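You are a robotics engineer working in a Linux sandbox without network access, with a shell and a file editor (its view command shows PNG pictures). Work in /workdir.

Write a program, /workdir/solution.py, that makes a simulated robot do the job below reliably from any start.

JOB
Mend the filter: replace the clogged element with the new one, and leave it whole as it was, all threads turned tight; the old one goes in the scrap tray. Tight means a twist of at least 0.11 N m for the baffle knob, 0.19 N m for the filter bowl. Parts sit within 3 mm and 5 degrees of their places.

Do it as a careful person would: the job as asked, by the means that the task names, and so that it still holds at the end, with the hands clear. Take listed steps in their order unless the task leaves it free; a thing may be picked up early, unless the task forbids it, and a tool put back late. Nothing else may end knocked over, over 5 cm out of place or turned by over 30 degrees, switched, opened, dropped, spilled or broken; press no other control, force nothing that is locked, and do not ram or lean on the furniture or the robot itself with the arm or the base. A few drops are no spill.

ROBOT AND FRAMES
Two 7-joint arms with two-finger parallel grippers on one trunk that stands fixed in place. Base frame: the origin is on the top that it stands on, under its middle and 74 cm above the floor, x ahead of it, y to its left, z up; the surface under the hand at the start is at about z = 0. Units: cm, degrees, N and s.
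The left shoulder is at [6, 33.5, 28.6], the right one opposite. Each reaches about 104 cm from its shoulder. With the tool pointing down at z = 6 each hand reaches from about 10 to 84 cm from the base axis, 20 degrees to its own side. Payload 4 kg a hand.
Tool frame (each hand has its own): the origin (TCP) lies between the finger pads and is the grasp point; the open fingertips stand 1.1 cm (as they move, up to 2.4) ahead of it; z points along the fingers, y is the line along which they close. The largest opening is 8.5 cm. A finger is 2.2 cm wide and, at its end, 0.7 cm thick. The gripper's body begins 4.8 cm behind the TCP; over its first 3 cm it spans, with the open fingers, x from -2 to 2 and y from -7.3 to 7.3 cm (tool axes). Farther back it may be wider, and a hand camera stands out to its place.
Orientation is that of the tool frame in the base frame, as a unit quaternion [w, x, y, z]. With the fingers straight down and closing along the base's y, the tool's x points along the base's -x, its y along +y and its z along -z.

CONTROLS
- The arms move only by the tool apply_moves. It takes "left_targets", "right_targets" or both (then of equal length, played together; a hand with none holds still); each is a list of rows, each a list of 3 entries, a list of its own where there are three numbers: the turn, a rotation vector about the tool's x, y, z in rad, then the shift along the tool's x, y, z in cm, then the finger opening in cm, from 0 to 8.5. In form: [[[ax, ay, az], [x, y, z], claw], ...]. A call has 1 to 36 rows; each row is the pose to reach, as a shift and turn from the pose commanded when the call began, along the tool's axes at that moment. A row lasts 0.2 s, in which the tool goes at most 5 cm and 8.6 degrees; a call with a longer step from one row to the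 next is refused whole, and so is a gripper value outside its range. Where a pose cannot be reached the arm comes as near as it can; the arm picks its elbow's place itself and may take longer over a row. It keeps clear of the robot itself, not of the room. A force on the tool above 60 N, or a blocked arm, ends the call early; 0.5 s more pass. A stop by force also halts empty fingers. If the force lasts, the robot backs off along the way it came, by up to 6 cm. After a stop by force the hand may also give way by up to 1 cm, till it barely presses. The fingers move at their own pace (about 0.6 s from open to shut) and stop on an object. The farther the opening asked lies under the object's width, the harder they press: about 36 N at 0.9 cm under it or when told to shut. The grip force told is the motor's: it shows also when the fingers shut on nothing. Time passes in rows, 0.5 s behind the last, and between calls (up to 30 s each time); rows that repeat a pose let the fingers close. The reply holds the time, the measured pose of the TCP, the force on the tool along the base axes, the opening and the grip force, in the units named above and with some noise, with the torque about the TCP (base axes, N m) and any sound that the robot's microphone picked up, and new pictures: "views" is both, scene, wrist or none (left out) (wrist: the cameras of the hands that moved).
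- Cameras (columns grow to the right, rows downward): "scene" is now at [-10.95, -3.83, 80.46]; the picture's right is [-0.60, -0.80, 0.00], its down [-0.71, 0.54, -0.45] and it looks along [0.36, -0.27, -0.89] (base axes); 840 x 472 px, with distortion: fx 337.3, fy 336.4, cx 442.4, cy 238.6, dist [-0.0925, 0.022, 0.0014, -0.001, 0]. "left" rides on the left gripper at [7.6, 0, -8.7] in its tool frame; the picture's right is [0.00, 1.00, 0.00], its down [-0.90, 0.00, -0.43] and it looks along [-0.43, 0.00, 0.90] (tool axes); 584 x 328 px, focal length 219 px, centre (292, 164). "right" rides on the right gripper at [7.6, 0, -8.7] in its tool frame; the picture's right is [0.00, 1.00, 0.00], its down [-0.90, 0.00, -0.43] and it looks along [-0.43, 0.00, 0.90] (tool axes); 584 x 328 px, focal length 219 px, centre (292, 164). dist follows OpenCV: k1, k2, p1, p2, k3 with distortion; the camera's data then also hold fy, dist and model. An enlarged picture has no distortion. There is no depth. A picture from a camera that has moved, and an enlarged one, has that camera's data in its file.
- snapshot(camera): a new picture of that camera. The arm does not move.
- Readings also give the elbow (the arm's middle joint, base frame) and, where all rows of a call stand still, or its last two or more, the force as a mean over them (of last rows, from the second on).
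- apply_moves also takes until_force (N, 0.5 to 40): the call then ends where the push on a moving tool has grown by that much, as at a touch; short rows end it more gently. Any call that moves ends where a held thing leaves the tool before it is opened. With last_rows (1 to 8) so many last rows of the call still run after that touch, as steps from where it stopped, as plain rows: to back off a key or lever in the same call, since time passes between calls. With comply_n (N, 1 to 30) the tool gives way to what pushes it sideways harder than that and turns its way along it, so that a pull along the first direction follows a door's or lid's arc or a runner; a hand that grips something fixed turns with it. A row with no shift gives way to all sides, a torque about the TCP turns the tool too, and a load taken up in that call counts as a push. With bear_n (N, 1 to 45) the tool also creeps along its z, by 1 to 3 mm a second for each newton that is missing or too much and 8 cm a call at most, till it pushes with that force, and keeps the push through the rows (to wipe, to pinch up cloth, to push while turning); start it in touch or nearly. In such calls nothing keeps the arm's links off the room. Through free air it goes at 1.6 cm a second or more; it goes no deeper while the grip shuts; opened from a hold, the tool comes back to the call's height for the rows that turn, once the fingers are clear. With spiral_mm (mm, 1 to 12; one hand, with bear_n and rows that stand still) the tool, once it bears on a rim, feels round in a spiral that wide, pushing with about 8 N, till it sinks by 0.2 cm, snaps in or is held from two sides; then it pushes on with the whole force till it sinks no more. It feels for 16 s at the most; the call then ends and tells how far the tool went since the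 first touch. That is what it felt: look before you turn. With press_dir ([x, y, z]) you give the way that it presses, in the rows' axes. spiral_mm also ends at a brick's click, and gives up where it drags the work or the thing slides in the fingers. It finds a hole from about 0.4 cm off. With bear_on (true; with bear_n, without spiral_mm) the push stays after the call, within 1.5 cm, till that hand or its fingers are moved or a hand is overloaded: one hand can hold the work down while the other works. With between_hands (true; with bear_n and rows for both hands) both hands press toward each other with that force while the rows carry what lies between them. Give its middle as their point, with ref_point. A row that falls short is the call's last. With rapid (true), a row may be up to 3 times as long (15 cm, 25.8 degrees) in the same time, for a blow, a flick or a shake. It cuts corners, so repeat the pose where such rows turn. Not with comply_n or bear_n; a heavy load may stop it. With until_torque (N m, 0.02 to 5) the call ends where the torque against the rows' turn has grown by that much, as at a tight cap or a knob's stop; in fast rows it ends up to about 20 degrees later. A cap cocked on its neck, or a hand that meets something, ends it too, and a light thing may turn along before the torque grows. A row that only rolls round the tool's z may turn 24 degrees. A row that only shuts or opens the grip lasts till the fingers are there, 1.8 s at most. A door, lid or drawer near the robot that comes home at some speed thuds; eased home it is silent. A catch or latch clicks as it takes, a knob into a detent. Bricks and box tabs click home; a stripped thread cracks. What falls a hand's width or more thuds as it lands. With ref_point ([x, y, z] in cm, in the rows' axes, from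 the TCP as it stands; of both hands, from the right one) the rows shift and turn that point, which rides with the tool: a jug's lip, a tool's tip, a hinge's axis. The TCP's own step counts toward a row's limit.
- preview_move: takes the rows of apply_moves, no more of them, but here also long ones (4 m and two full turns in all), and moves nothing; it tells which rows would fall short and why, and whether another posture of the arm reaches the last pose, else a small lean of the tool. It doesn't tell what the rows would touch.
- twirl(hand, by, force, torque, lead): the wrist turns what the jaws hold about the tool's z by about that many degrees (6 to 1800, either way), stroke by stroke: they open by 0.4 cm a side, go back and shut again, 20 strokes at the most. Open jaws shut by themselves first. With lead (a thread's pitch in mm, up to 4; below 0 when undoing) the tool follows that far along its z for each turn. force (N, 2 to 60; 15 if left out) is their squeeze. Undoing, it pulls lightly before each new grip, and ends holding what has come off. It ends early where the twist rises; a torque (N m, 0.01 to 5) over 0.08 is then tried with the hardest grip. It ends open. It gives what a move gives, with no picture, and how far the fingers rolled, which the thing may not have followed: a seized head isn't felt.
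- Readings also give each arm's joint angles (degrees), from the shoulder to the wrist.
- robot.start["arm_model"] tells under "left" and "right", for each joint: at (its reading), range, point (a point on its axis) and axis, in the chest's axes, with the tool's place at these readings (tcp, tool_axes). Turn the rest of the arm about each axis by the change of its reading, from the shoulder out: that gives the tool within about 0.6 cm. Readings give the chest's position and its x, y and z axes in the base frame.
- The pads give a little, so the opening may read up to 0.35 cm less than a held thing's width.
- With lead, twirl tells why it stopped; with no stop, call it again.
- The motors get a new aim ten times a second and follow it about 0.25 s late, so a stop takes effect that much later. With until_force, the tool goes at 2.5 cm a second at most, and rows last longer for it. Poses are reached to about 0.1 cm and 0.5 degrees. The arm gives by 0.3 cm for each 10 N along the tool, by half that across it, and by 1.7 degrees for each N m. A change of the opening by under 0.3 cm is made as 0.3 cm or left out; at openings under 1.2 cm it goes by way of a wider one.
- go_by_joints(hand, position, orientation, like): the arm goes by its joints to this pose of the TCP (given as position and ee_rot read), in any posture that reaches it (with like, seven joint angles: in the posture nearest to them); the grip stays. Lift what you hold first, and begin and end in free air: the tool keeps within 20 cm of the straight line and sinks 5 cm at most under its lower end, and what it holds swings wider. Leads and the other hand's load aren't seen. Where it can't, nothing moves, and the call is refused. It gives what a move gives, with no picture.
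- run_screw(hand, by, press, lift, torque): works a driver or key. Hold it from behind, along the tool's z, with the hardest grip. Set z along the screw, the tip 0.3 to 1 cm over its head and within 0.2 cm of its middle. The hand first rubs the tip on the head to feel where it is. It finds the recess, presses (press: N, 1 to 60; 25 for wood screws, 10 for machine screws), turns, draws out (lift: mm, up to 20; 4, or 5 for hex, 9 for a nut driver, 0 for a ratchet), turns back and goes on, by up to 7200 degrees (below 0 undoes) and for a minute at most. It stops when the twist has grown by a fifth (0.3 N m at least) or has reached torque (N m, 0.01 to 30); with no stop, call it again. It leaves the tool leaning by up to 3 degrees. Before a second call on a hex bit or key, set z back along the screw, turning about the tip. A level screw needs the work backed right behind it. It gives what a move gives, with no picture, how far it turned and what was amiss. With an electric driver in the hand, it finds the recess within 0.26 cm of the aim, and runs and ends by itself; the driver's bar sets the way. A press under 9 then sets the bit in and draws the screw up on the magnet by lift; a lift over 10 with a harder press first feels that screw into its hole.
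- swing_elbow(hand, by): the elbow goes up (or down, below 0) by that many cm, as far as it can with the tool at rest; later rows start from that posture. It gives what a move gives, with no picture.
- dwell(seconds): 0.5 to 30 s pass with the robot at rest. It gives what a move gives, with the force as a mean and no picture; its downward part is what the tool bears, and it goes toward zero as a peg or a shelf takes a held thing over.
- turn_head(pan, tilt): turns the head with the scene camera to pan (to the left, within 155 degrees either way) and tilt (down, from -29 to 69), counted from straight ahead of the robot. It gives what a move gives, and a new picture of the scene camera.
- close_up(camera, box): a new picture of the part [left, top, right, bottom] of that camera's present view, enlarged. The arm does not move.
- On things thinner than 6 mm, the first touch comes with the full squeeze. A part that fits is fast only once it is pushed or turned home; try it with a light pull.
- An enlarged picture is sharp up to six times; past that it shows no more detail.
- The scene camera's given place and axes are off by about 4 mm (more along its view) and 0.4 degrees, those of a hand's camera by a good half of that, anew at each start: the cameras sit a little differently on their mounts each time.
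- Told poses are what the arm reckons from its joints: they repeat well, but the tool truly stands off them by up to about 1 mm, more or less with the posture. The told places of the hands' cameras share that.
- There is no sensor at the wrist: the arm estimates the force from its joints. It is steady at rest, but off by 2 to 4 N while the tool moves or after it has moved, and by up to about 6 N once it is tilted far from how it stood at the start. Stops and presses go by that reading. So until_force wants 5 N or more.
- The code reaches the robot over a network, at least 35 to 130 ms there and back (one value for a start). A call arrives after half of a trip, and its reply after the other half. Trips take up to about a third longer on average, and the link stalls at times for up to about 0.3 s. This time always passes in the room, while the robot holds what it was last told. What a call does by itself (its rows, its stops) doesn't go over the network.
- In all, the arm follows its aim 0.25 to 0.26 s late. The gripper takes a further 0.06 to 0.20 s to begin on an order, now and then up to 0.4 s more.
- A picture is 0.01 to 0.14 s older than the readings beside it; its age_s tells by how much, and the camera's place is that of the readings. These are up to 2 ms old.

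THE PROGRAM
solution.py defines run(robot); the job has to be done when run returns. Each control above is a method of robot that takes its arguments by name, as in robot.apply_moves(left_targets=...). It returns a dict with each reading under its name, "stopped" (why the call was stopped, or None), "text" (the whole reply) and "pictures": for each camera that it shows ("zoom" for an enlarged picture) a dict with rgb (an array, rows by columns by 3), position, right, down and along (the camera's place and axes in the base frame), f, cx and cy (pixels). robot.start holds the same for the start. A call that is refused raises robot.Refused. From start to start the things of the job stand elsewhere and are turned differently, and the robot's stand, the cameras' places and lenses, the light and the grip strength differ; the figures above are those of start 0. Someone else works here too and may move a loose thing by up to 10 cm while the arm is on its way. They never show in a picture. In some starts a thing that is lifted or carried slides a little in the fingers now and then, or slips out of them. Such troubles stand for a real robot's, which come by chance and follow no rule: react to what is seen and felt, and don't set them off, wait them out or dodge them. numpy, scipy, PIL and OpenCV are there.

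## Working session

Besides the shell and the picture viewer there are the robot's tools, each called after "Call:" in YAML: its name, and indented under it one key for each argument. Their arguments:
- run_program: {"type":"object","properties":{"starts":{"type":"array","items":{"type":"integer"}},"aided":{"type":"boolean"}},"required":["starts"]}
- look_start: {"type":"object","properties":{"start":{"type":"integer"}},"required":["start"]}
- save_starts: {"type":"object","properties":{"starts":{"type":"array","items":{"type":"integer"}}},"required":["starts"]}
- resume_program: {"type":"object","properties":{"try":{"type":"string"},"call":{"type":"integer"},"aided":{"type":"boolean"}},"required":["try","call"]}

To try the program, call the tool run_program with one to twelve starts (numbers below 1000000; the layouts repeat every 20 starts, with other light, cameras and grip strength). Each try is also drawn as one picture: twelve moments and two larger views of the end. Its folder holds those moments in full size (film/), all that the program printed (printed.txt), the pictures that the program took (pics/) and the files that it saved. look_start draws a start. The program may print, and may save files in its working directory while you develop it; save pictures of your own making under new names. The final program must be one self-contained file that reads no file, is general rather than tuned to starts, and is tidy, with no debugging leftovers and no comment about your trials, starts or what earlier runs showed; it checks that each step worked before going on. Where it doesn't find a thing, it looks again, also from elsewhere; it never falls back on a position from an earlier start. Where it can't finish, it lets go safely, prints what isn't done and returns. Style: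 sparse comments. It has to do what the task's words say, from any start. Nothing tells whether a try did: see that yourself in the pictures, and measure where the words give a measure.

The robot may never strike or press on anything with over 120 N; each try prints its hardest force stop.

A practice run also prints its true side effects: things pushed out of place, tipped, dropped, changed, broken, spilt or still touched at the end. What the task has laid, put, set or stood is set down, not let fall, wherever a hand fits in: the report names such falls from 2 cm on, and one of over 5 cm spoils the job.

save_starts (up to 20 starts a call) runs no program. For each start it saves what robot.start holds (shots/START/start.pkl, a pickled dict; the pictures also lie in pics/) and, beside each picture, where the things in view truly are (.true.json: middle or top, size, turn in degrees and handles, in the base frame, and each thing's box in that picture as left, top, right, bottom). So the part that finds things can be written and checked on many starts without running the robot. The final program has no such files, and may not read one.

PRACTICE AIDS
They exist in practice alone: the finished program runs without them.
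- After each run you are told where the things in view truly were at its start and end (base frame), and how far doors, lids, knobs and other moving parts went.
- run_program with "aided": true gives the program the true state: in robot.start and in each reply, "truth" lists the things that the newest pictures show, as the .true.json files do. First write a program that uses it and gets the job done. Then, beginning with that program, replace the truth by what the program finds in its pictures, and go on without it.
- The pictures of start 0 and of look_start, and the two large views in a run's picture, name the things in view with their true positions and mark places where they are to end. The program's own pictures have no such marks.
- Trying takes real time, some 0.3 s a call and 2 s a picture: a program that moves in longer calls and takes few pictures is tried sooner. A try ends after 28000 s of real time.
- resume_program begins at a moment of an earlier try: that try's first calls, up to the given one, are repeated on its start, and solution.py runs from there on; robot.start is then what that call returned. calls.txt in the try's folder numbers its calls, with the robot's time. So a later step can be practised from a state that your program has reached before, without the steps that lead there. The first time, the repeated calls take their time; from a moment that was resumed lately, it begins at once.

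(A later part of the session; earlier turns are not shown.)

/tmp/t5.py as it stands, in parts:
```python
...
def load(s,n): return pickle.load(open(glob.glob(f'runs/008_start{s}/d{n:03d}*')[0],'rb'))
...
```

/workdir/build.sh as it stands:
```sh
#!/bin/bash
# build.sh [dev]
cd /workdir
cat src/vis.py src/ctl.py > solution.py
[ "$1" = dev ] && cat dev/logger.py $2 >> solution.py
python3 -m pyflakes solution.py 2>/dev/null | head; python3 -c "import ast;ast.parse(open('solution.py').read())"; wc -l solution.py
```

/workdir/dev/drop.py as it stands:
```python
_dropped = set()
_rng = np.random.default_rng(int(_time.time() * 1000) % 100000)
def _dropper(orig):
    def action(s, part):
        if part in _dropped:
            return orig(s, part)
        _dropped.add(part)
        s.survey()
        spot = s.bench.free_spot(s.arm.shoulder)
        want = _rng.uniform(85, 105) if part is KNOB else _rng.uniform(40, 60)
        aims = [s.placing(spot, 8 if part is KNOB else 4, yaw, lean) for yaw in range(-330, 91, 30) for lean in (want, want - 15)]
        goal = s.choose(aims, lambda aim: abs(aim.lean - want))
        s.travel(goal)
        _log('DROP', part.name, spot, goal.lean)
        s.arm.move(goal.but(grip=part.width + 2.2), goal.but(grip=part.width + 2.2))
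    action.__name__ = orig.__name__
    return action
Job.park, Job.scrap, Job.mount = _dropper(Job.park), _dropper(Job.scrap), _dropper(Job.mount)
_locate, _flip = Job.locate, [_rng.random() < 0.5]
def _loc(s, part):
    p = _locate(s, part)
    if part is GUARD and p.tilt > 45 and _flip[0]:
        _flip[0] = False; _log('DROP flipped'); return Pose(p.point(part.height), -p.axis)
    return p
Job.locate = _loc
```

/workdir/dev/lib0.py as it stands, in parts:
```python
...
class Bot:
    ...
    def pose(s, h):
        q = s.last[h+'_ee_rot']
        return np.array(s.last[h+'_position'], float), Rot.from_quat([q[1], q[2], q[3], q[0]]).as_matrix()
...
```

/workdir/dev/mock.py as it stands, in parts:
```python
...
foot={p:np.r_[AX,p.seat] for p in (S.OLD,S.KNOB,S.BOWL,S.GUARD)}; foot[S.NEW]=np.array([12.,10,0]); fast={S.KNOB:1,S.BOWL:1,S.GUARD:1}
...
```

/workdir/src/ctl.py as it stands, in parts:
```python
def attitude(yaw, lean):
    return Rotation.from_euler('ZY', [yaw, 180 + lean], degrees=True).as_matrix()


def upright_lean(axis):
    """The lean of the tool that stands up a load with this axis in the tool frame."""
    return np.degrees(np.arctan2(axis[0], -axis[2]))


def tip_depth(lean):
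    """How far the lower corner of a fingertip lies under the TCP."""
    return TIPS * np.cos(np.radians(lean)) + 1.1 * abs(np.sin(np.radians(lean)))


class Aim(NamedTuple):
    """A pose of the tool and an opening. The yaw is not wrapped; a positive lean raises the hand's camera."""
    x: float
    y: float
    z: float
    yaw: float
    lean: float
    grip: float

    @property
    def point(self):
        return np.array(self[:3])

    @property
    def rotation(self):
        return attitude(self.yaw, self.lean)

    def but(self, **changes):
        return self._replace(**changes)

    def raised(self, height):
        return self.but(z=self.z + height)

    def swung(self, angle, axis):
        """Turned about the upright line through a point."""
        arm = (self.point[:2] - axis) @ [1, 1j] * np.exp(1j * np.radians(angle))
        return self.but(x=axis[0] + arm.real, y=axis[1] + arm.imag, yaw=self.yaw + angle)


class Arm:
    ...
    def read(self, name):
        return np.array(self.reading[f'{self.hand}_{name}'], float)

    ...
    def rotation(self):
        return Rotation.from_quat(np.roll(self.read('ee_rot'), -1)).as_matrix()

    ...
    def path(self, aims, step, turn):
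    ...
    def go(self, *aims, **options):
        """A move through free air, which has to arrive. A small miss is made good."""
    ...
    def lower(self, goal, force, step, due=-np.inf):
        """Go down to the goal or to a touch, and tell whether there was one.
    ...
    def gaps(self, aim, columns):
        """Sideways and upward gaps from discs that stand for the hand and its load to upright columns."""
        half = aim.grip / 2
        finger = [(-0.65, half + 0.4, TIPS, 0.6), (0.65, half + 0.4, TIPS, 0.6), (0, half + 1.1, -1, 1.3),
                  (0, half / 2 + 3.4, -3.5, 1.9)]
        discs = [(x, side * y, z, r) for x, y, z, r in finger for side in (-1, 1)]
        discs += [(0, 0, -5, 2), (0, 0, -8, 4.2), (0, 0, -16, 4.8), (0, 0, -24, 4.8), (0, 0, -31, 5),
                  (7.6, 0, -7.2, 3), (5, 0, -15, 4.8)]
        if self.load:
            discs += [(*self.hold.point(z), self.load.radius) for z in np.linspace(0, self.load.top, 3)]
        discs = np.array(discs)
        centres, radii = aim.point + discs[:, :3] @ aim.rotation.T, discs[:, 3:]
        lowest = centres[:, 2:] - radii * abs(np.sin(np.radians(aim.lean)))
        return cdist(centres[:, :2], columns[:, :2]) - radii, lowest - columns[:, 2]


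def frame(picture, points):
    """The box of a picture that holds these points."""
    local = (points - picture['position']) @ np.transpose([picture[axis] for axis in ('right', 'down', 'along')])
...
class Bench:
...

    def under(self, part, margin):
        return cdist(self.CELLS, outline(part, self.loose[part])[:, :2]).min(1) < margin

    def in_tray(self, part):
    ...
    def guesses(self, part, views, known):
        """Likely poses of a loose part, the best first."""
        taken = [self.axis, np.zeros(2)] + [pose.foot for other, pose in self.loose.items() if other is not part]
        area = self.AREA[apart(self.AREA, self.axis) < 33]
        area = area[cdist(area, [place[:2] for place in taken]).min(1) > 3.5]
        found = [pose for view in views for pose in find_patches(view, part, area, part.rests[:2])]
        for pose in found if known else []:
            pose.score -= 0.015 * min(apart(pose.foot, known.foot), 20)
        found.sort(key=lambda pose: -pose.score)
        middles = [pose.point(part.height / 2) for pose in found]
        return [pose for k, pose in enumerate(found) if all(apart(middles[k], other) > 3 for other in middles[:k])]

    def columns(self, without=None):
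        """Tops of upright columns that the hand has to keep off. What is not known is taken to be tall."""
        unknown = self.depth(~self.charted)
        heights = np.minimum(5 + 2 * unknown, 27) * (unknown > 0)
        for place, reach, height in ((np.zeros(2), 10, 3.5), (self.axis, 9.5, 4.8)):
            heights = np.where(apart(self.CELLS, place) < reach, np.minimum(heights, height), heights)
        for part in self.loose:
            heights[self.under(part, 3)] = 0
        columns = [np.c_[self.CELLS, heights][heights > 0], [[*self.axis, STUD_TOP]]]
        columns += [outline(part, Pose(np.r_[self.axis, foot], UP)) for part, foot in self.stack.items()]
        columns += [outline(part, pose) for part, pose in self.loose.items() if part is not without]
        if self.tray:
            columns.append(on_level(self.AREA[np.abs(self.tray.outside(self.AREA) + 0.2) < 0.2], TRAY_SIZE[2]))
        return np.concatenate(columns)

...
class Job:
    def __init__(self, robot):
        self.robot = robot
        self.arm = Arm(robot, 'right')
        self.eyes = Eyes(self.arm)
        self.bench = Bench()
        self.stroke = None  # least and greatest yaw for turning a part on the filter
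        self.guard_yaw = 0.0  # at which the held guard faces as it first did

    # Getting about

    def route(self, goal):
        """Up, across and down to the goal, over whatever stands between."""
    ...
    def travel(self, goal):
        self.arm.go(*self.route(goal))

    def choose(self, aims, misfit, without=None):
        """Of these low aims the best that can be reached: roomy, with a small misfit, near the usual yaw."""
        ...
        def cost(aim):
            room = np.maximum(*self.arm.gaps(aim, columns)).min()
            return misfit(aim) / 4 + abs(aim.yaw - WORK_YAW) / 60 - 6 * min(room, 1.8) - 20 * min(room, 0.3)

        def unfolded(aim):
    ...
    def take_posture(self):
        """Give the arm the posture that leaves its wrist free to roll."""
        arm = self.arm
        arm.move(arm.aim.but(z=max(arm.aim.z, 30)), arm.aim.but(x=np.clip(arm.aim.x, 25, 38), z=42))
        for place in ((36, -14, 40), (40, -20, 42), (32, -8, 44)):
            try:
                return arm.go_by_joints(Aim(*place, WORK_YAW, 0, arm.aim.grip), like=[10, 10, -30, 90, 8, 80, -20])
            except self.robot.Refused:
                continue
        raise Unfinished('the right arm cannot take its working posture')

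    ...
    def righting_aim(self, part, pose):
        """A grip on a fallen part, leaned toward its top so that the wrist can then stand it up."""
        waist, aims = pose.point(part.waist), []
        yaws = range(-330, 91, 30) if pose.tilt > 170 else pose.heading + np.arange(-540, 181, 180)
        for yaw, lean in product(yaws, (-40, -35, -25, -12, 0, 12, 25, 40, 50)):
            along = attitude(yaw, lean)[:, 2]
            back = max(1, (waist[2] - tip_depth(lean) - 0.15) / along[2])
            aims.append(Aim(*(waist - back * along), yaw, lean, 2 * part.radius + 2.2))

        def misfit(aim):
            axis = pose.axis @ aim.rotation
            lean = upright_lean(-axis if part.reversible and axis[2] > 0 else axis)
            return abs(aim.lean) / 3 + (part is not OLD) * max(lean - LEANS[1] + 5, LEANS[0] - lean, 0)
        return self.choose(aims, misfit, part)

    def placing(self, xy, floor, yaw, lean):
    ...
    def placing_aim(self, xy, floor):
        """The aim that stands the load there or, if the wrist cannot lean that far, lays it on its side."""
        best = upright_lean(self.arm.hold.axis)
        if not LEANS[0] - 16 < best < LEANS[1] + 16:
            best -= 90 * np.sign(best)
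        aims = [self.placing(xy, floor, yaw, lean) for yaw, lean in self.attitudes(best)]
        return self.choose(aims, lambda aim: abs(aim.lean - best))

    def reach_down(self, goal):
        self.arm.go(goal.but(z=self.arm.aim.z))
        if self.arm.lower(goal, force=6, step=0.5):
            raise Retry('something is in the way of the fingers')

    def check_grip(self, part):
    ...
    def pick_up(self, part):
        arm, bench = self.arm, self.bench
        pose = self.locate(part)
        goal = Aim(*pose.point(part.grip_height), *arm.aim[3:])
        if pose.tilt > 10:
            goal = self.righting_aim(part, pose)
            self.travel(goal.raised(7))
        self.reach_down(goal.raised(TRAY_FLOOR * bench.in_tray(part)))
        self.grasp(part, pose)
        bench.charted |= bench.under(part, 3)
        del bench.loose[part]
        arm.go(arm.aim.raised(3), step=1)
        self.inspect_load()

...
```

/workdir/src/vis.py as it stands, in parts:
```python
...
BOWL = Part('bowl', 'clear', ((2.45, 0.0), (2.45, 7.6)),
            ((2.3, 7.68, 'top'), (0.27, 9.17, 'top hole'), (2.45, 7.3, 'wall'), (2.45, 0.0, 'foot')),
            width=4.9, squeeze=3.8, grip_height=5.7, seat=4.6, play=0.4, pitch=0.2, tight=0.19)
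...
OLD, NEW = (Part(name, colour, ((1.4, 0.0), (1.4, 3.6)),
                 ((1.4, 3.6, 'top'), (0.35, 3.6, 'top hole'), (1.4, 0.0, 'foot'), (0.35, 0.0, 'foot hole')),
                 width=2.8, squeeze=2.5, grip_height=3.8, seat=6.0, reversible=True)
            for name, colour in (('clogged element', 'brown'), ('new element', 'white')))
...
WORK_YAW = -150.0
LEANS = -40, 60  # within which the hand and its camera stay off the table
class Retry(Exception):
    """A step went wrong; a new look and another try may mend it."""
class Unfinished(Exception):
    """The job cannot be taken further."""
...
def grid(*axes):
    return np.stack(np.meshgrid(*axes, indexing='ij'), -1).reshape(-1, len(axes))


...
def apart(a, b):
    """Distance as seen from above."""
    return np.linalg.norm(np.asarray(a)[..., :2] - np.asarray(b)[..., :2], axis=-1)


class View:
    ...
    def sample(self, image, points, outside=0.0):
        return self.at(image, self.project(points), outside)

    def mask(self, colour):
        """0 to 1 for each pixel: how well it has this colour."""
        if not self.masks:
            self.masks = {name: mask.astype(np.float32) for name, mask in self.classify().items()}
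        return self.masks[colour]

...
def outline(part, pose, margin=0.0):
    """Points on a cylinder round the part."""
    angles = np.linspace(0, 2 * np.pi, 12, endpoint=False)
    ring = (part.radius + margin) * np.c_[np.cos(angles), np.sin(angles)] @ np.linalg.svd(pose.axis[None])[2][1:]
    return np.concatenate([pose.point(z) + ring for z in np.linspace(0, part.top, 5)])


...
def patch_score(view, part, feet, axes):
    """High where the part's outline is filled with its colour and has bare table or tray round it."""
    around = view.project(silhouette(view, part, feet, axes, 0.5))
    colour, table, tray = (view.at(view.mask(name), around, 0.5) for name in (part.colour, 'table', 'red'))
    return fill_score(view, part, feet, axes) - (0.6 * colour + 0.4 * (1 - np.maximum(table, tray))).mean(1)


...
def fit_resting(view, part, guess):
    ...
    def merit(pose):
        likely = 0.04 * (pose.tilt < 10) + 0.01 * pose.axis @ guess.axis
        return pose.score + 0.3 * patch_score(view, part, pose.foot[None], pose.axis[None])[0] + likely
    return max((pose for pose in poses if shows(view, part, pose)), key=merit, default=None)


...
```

```bash
cd /workdir && (sed -n '121,158p' runs/014_start205/log.txt; sed -n '648,800p' runs/014_start205/log.txt) | grep -A1 "CHOSE\|PRINT\|inspect\|lower" | grep -v "^--\|close_up\|preview\|GUESS" | sed 's/  */ /g; s/ j7=\S*//; s/stopped in row.*/STOP/; s/ Tz=\S*//; s/stops so far.*//; s/moved=\[[^]]*\]//; s/ F=\[[^]]*\]//' | cut -c1-130 | head -70
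```

```text
PRINT The bowl: it slipped out of the fingers.
105 t=147.6 _h/recover/let_go p=[20.36 5.2 9.26] yaw=-30 w=6.17 g=0.0 
 CHOSE (array([17.01, 7.52, 2.45]), 90, -31, 0.46)
118 t=160.1 pick_up/travel p=[20.28 5.57 10.49] yaw=149 w=7.16 g=0.0 
120 t=164.4 pick_up/reach_down/lower p=[20.28 5.59 3.37] yaw=149 w=7.16 g=0.0 {'until_force': 6} 
121 t=165.6 _h/pick_up/grasp p=[20.29 5.56 3.49] yaw=149 w=4.79 g=47.2 
 FIT bowl foot=[17.08 7.57 5.43] tilt=90.0  score=0.49 fill=0.92 err=[ 0.12 -0.07 0.03] ttilt=90 tyaw=59.0
 FIT bowl foot=[ 39.02 -16.72 6.02] tilt=89.5  score=0.54 fill=0.93 err=[0.1 0.01 0.05] ttilt=90 tyaw=165.0
130 t=178.2 action/park/set_down/lower p=[ 40. -12.97 3.48] yaw=-105 w=4.79 g=47.3 {'until_force': 5} STOP
131 t=179.4 action/park/set_down/let_go p=[ 40.01 -12.97 3.48] yaw=-105 w=6.17 g=0.0 
 CHOSE (array([ 39.41, -16.81, 2.45]), 90, 75, 0.48)
== bowl mount stroke [-277.18 42.82] axis [26.07 -7.05] shift [ 0.09 -0.14 -0.12]
 CHOSE (array([ 39.39, -16.81, 2.45]), 90, 74, 0.52)
568 t=771.8 pick_up/travel p=[ 40.5 -13.22 10.34] yaw=-105 w=7.16 g=0.2 
570 t=776.0 pick_up/reach_down/lower p=[ 40.34 -13.13 3.38] yaw=-105 w=7.16 g=0.1 {'until_force': 6} 
571 t=777.3 _h/pick_up/grasp p=[ 40.35 -13.14 3.41] yaw=-105 w=4.79 g=47.4 
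 FIT bowl foot=[ 39.46 -16.86 4.66] tilt=100.0  score=0.46 fill=1.00 err=[ 0.11 -0.1 -1.53] ttilt=90 tyaw=165.0
 FIT bowl foot=[33.75 -6.81 6.02] tilt=90.6  score=0.55 fill=1.00 err=[ 0.29 0.05 -1.52] ttilt=80 tyaw=123.0
580 t=787.5 action/park/set_down/lower p=[36.69 -4.96 4. ] yaw=-149 w=4.79 g=47.2 {'until_force': 5} 
581 t=788.9 action/park/set_down/let_go p=[36.69 -4.95 3.99] yaw=-149 w=6.17 g=0.0 
 CHOSE (array([39.86, -3.83, 2.45]), 90, -151, 0.53)
PRINT The bowl: it was askew in the fingers.
586 t=795.3 _h/recover/let_go p=[36.95 -4.92 13.53] yaw=-164 w=6.17 g=0.1 
 CHOSE (array([39.86, -3.82, 2.45]), 90, -151, 0.53)
598 t=803.6 pick_up/travel p=[36.3 -5.55 10.39] yaw=-150 w=7.16 g=0.2 
600 t=808.7 pick_up/reach_down/lower p=[36.3 -5.59 3.35] yaw=-150 w=7.16 g=0.0 {'until_force': 6} 
601 t=809.9 _h/pick_up/grasp p=[36.29 -5.6 3.37] yaw=-150 w=4.85 g=44.7 
 FIT bowl foot=[39.71 -3.61 5.45] tilt=90.1  score=0.49 fill=0.87 err=[-1.57 -0.9 -0.06] ttilt=90 tyaw=120.0
 FIT bowl foot=[21.37 10.8 5.92] tilt=89.7  score=0.47 fill=0.88 err=[-1.5 -0.99 -0.06] ttilt=90 tyaw=120.0
611 t=821.4 action/park/set_down/lower p=[17.94 8.94 3.37] yaw=-150 w=4.85 g=44.3 {'until_force': 5} STOP
612 t=822.6 action/park/set_down/let_go p=[17.94 8.93 3.36] yaw=-150 w=6.07 g=0.1 
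 CHOSE (array([14.78, 7.74, 2.45]), 90, 29, 0.5)
PRINT The bowl: it was askew in the fingers.
617 t=828.5 _h/recover/let_go p=[17.97 8.93 13.61] yaw=-150 w=6.07 g=0.0 
 CHOSE (array([14.78, 7.73, 2.45]), 90, 29, 0.49)
629 t=836.5 pick_up/travel p=[18.5 9.75 10.23] yaw=-150 w=7.1 g=0.1 
631 t=840.8 pick_up/reach_down/lower p=[18.59 9.81 3.28] yaw=-150 w=7.1 g=0.1 {'until_force': 6} 
632 t=842.0 _h/pick_up/grasp p=[18.58 9.82 3.31] yaw=-150 w=4.75 g=45.5 
 FIT bowl foot=[14.85 7.64 5.45] tilt=90.0  score=0.62 fill=0.86 err=[0.23 0.01 0.05] ttilt=90 tyaw=120.0
 FIT bowl foot=[15.12 17.98 3.56] tilt=0.8  score=0.65 fill=0.83 err=[ 0.08 -0.06 0.14] ttilt=1 tyaw=115.0
642 t=857.2 action/park/set_down/lower p=[14.12 17.74 4.48] yaw=-165 w=4.75 g=46.3 {'until_force': 5} STOP
643 t=858.5 action/park/set_down/let_go p=[14.12 17.75 4.47] yaw=-165 w=6.17 g=0.1 
 CHOSE (array([15., 18., 0.]), 0, 0, 0.62)
PRINT The bowl: it was askew in the fingers.
648 t=865.2 _h/recover/let_go p=[15.06 18.01 13.54] yaw=-150 w=6.17 g=0.1 
 CHOSE (array([15.02, 18. , 0. ]), 0, 0, 0.62)
659 t=871.8 pick_up/reach_down p=[15.05 17.99 13.49] yaw=-150 w=7.16 g=0.1 
660 t=875.7 pick_up/reach_down/lower p=[15.01 18. 5.63] yaw=-150 w=7.16 g=0.1 {'until_force': 6} 
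661 t=876.9 _h/pick_up/grasp p=[15.02 18.01 5.76] yaw=-150 w=4.85 g=49.9 
 FIT bowl foot=[15.01 17.87 3.01] tilt=0.7  score=0.57 fill=0.97 err=[ 0.03 -0.08 0.1 ] ttilt=0 tyaw=115.0
 FIT bowl foot=[26.22 -7.09 13.79] tilt=0.7  score=0.58 fill=0.96 err=[ 0.04 -0.04 0.07] ttilt=0 tyaw=115.0
670 t=892.5 action/mount/put_on/lower p=[26.05 -6.97 10.77] yaw=-150 w=4.85 g=50.2 {'until_force': 5} STOP
671 t=894.5 action/mount/screw_on p=[26.06 -7. 10.76] yaw=-174 w=4.85 g=50.1 {'until_torque': 0.35} STOP
```

```bash
cd /workdir && cp src/vis.py dev/vis_v3.py && cp src/ctl.py dev/ctl_v3.py && python3 - <<'E'
import re
def sub(f, a, b):
    s = open(f).read(); assert s.count(a) == 1, (f, a, s.count(a)); open(f, 'w').write(s.replace(a, b))
V, C = 'src/vis.py', 'src/ctl.py'
sub(V, """        likely = 0.04 * (pose.tilt < 10) + 0.01 * pose.axis @ guess.axis
        return pose.score + 0.3 * patch_score(view, part, pose.foot[None], pose.axis[None])[0] + likely
""", """        likely = 0.04 * (pose.tilt < 10) + 0.01 * pose.axis @ guess.axis
        drain = view.sample(view.mask('orange'), pose.point(part.top - 0.8)[None])[0] if part is BOWL else 0
        return pose.score + 0.3 * patch_score(view, part, pose.foot[None], pose.axis[None])[0] + 0.1 * drain + likely
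""")
sub(C, """    def under(self, part, margin):
        return cdist(self.CELLS, outline(part, self.loose[part])[:, :2]).min(1) < margin
""", """    @property
    def base(self):
        \"\"\"The cells that the filter's head and plate cover.\"\"\"
        return ~self.charted & (apart(self.CELLS, self.axis) < 7.5)

    def around(self, part):
        return (cdist(self.CELLS, outline(part, self.loose[part])[:, :2]).min(1) < 3) & ~self.base
""")
sub(C, """        area = area[cdist(area, [place[:2] for place in taken]).min(1) > 3.5]
""", """        area = area[cdist(area, [place[:2] for place in taken]).min(1) > 3.5]
        area = area[cdist(area, self.CELLS[self.base]).min(1, initial=np.inf) > 0.75]
""")
sub(C, "heights[self.under(part, 3)] = 0", "heights[self.around(part)] = 0")
sub(C, "bench.charted |= bench.under(part, 3)", "bench.charted |= bench.around(part)")
sub(C, """        for place in ((36, -14, 40), (40, -20, 42), (32, -8, 44)):""", """        for place in ((36, -14, 40), (24, -16, 38), (30, -6, 42), (40, -20, 42)):""")
sub(C, """raise Unfinished('the right arm cannot take its working posture')""", """raise Retry('the arm cannot take its working posture')""")
sub(C, """        self.guard_yaw = 0.0  # at which the held guard faces as it first did
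""", """        self.guard_yaw = 0.0  # at which the held guard faces as it first did
        self.blocked = []  # aims that the fingers could not get down to
""")
sub(C, """            return misfit(aim) / 4 + abs(aim.yaw - WORK_YAW) / 60 - 6 * min(room, 1.8) - 20 * min(room, 0.3)
""", """            failures = sum(apart(aim, other) < 1.5 and abs((aim.yaw - other.yaw + 90) % 180 - 90) < 20 for other in self.blocked)
            return misfit(aim) / 4 + abs(aim.yaw - WORK_YAW) / 60 - 6 * min(room, 1.8) - 20 * min(room, 0.3) + 20 * failures
""")
sub(C, """        waist, aims = pose.point(part.waist), []
        yaws = range(-330, 91, 30) if pose.tilt > 170 else pose.heading + np.arange(-540, 181, 180)
        for yaw, lean in product(yaws, (-40, -35, -25, -12, 0, 12, 25, 40, 50)):
            along = attitude(yaw, lean)[:, 2]
            back = max(1, (waist[2] - tip_depth(lean) - 0.15) / along[2])
            aims.append(Aim(*(waist - back * along), yaw, lean, 2 * part.radius + 2.2))

        def misfit(aim):
            axis = pose.axis @ aim.rotation
            lean = upright_lean(-axis if part.reversible and axis[2] > 0 else axis)
            return abs(aim.lean) / 3 + (part is not OLD) * max(lean - LEANS[1] + 5, LEANS[0] - lean, 0)
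        return self.choose(aims, misfit, part)
""", """        aims, shifts = [], (0, -0.2, 0.2) if part.height > part.radius else (0,)
        yaws = range(-330, 91, 30) if pose.tilt > 170 else pose.heading + grid(range(-540, 181, 180), (0, -25, 25)).sum(1)
        for yaw, lean, shift in product(yaws, (-40, -35, -25, -12, 0, 12, 25, 40, 50), shifts):
            waist, along = pose.point(part.waist + shift * part.height), attitude(yaw, lean)[:, 2]
            back = max(1, (waist[2] - tip_depth(lean) - 0.15) / along[2])
            aims.append(Aim(*(waist - back * along), yaw, lean, 2 * part.radius + 2.2))

        def misfit(aim):
            axis = pose.axis @ aim.rotation
            lean = upright_lean(-axis if part.reversible and axis[2] > 0 else axis)
            short = 0 if part is OLD else max(lean - LEANS[1] + 5, LEANS[0] - lean, 0)
            off_waist = apart(aim.point + aim.rotation[:, 2], pose.point(part.waist))
            return short + abs(aim.lean) / 3 + 40 * abs(axis[1]) + 5 * off_waist
        return self.choose(aims, misfit, part)
""")
sub(C, "best -= 90 * np.sign(best)", "best -= self.arm.load.rests[1] * np.sign(best)")
sub(C, """        if self.arm.lower(goal, force=6, step=0.5):
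            raise""", """        if self.arm.lower(goal, force=6, step=0.5):
            self.blocked.append(goal)
            raise""")
sub(C, """            self.travel(goal.raised(7))
""", """            arm.go(*self.route(goal.raised(7))[:2])
""")
E
grep -n "def route" -A14 src/ctl.py | head -20; ./build.sh dev dev/drop.py; for s in 1 2; do python3 dev/mock.py $s slip | tail -3; done
```

```text
330:    def route(self, goal):
331-        """Up, across and down to the goal, over whatever stands between."""
332-        start = self.arm.aim
333-        z = max(start.z, goal.z)
334-        length = max(apart(start, goal) / 2, np.hypot(start.yaw - goal.yaw, start.lean - goal.lean) / 12)
335-        if length > 1:
336-            columns = self.bench.columns()
337-            for aim in np.linspace(start, goal, 2 + int(length)):
338-                beside, above = self.arm.gaps(Aim(*aim), columns)
339-                z = max(z, min(aim[2] + 2 - above[beside < 1.5].min(initial=np.inf), 34))
340-        return [start.but(z=z), goal.but(z=z), goal]
341-
342-    def travel(self, goal):
343-        self.arm.go(*self.route(goal))
344-
1324 solution.pyTraceback (most recent call last):
  File "/workdir/dev/mock.py", line 6, in <module>
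    UP=S.UP; seed=int(sys.argv[1]); SLIP=float(sys.argv[2]) if len(sys.argv)>2 else 0; rng=np.random.default_rng(seed)
                                         ~~~~~^^^^^^^^^^^^^
ValueError: could not convert string to float: 'slip'
Traceback (most recent call last):
  File "/workdir/dev/mock.py", line 6, in <module>
    UP=S.UP; seed=int(sys.argv[1]); SLIP=float(sys.argv[2]) if len(sys.argv)>2 else 0; rng=np.random.default_rng(seed)
                                         ~~~~~^^^^^^^^^^^^^
ValueError: could not convert string to float: 'slip'
```

```bash
cd /workdir && cat > dev/ed.py <<'E'
def sub(f, a, b):
    s = open(f).read(); assert s.count(a) == 1, (f, a, s.count(a)); open(f, 'w').write(s.replace(a, b))
V, C = '/workdir/src/vis.py', '/workdir/src/ctl.py'
E
python3 - <<'E'
import sys; sys.path.insert(0,'dev')
from ed import *
sub(C, """        self.arm.go(*self.route(goal))
""", """        route = self.route(goal)
        if self.arm.room(goal, self.bench.columns()) > 0.5:
            self.arm.go(*route)
        else:
            self.arm.go(*route[:2])
            self.reach_down(goal)
""")
sub(C, """            arm.go(*self.route(goal.raised(7))[:2])
""", """            self.travel(goal.raised(7))
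""")
sub(C, """        return cdist(centres[:, :2], columns[:, :2]) - radii, lowest - columns[:, 2]
""", """        return cdist(centres[:, :2], columns[:, :2]) - radii, lowest - columns[:, 2]

    def room(self, aim, columns):
        return np.maximum(*self.gaps(aim, columns)).min()
""")
sub(C, "room = np.maximum(*self.arm.gaps(aim, columns)).min()", "room = self.arm.room(aim, columns)")
E
./build.sh dev dev/drop.py; for s in 1 2; do python3 dev/mock.py $s 0.03 | tail -3; done; ./build.sh dev
```

```text
1332 solution.py
The filter is mended.
time 771.5703586135006
771.5703586135006 500 {'clogg': ([31.0, -19.0, 0.4], None), 'knob': ([21.0, -2.0, 9.6], 1), 'bowl': ([21.0, -2.0, 4.6], 1), 'guard': ([21.0, -2.0, 4.6], 1), 'new e': ([21.0, -2.0, 6.0], None)}
Stopped: the guard keeps giving trouble. Not done: put back the guard, scrap the clogged element.
time 789.5099479962252
789.5099479962252 518 {'clogg': ([31.0, -19.0, 0.4], None), 'knob': ([21.0, -2.0, 9.6], 1), 'bowl': ([21.0, -2.0, 4.6], 1), 'guard': ([21.0, -2.0, 4.8], 0), 'new e': ([21.0, -2.0, 6.0], None)}
1307 solution.py
```

```bash
cd /workdir && python3 dev/mock.py 2 0.03 | tail -14 | cut -c1-150; grep -n "snap" dev/mock.py | cut -c1-260
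```

```text
The guard: it slipped out of the fingers.
   SLIP guard
The guard: it slipped out of the fingers.
   SLIP guard
The guard: it slipped out of the fingers.
   SLIP guard
The guard: it slipped out of the fingers.
   SLIP guard
The guard: it slipped out of the fingers.
   SLIP guard
The guard: it slipped out of the fingers.
Stopped: the guard keeps giving trouble. Not done: put back the guard, scrap the clogged element.
time 809.2401533048769
809.2401533048769 508 {'clogg': ([31.0, -19.0, 0.4], None), 'knob': ([21.0, -2.0, 9.6], 1), 'bowl': ([21.0, -2.0, 4.6], 1), 'guard': ([21.0, -2.0, 4.8
60:                if g==0 and p[2]<14.7 and not fast[S.GUARD]: fast[S.GUARD]=1; foot[S.GUARD][2]=4.6; text='heard: snap'
67:    def snapshot(s,camera): return s.reply(pics={camera:camera})
```

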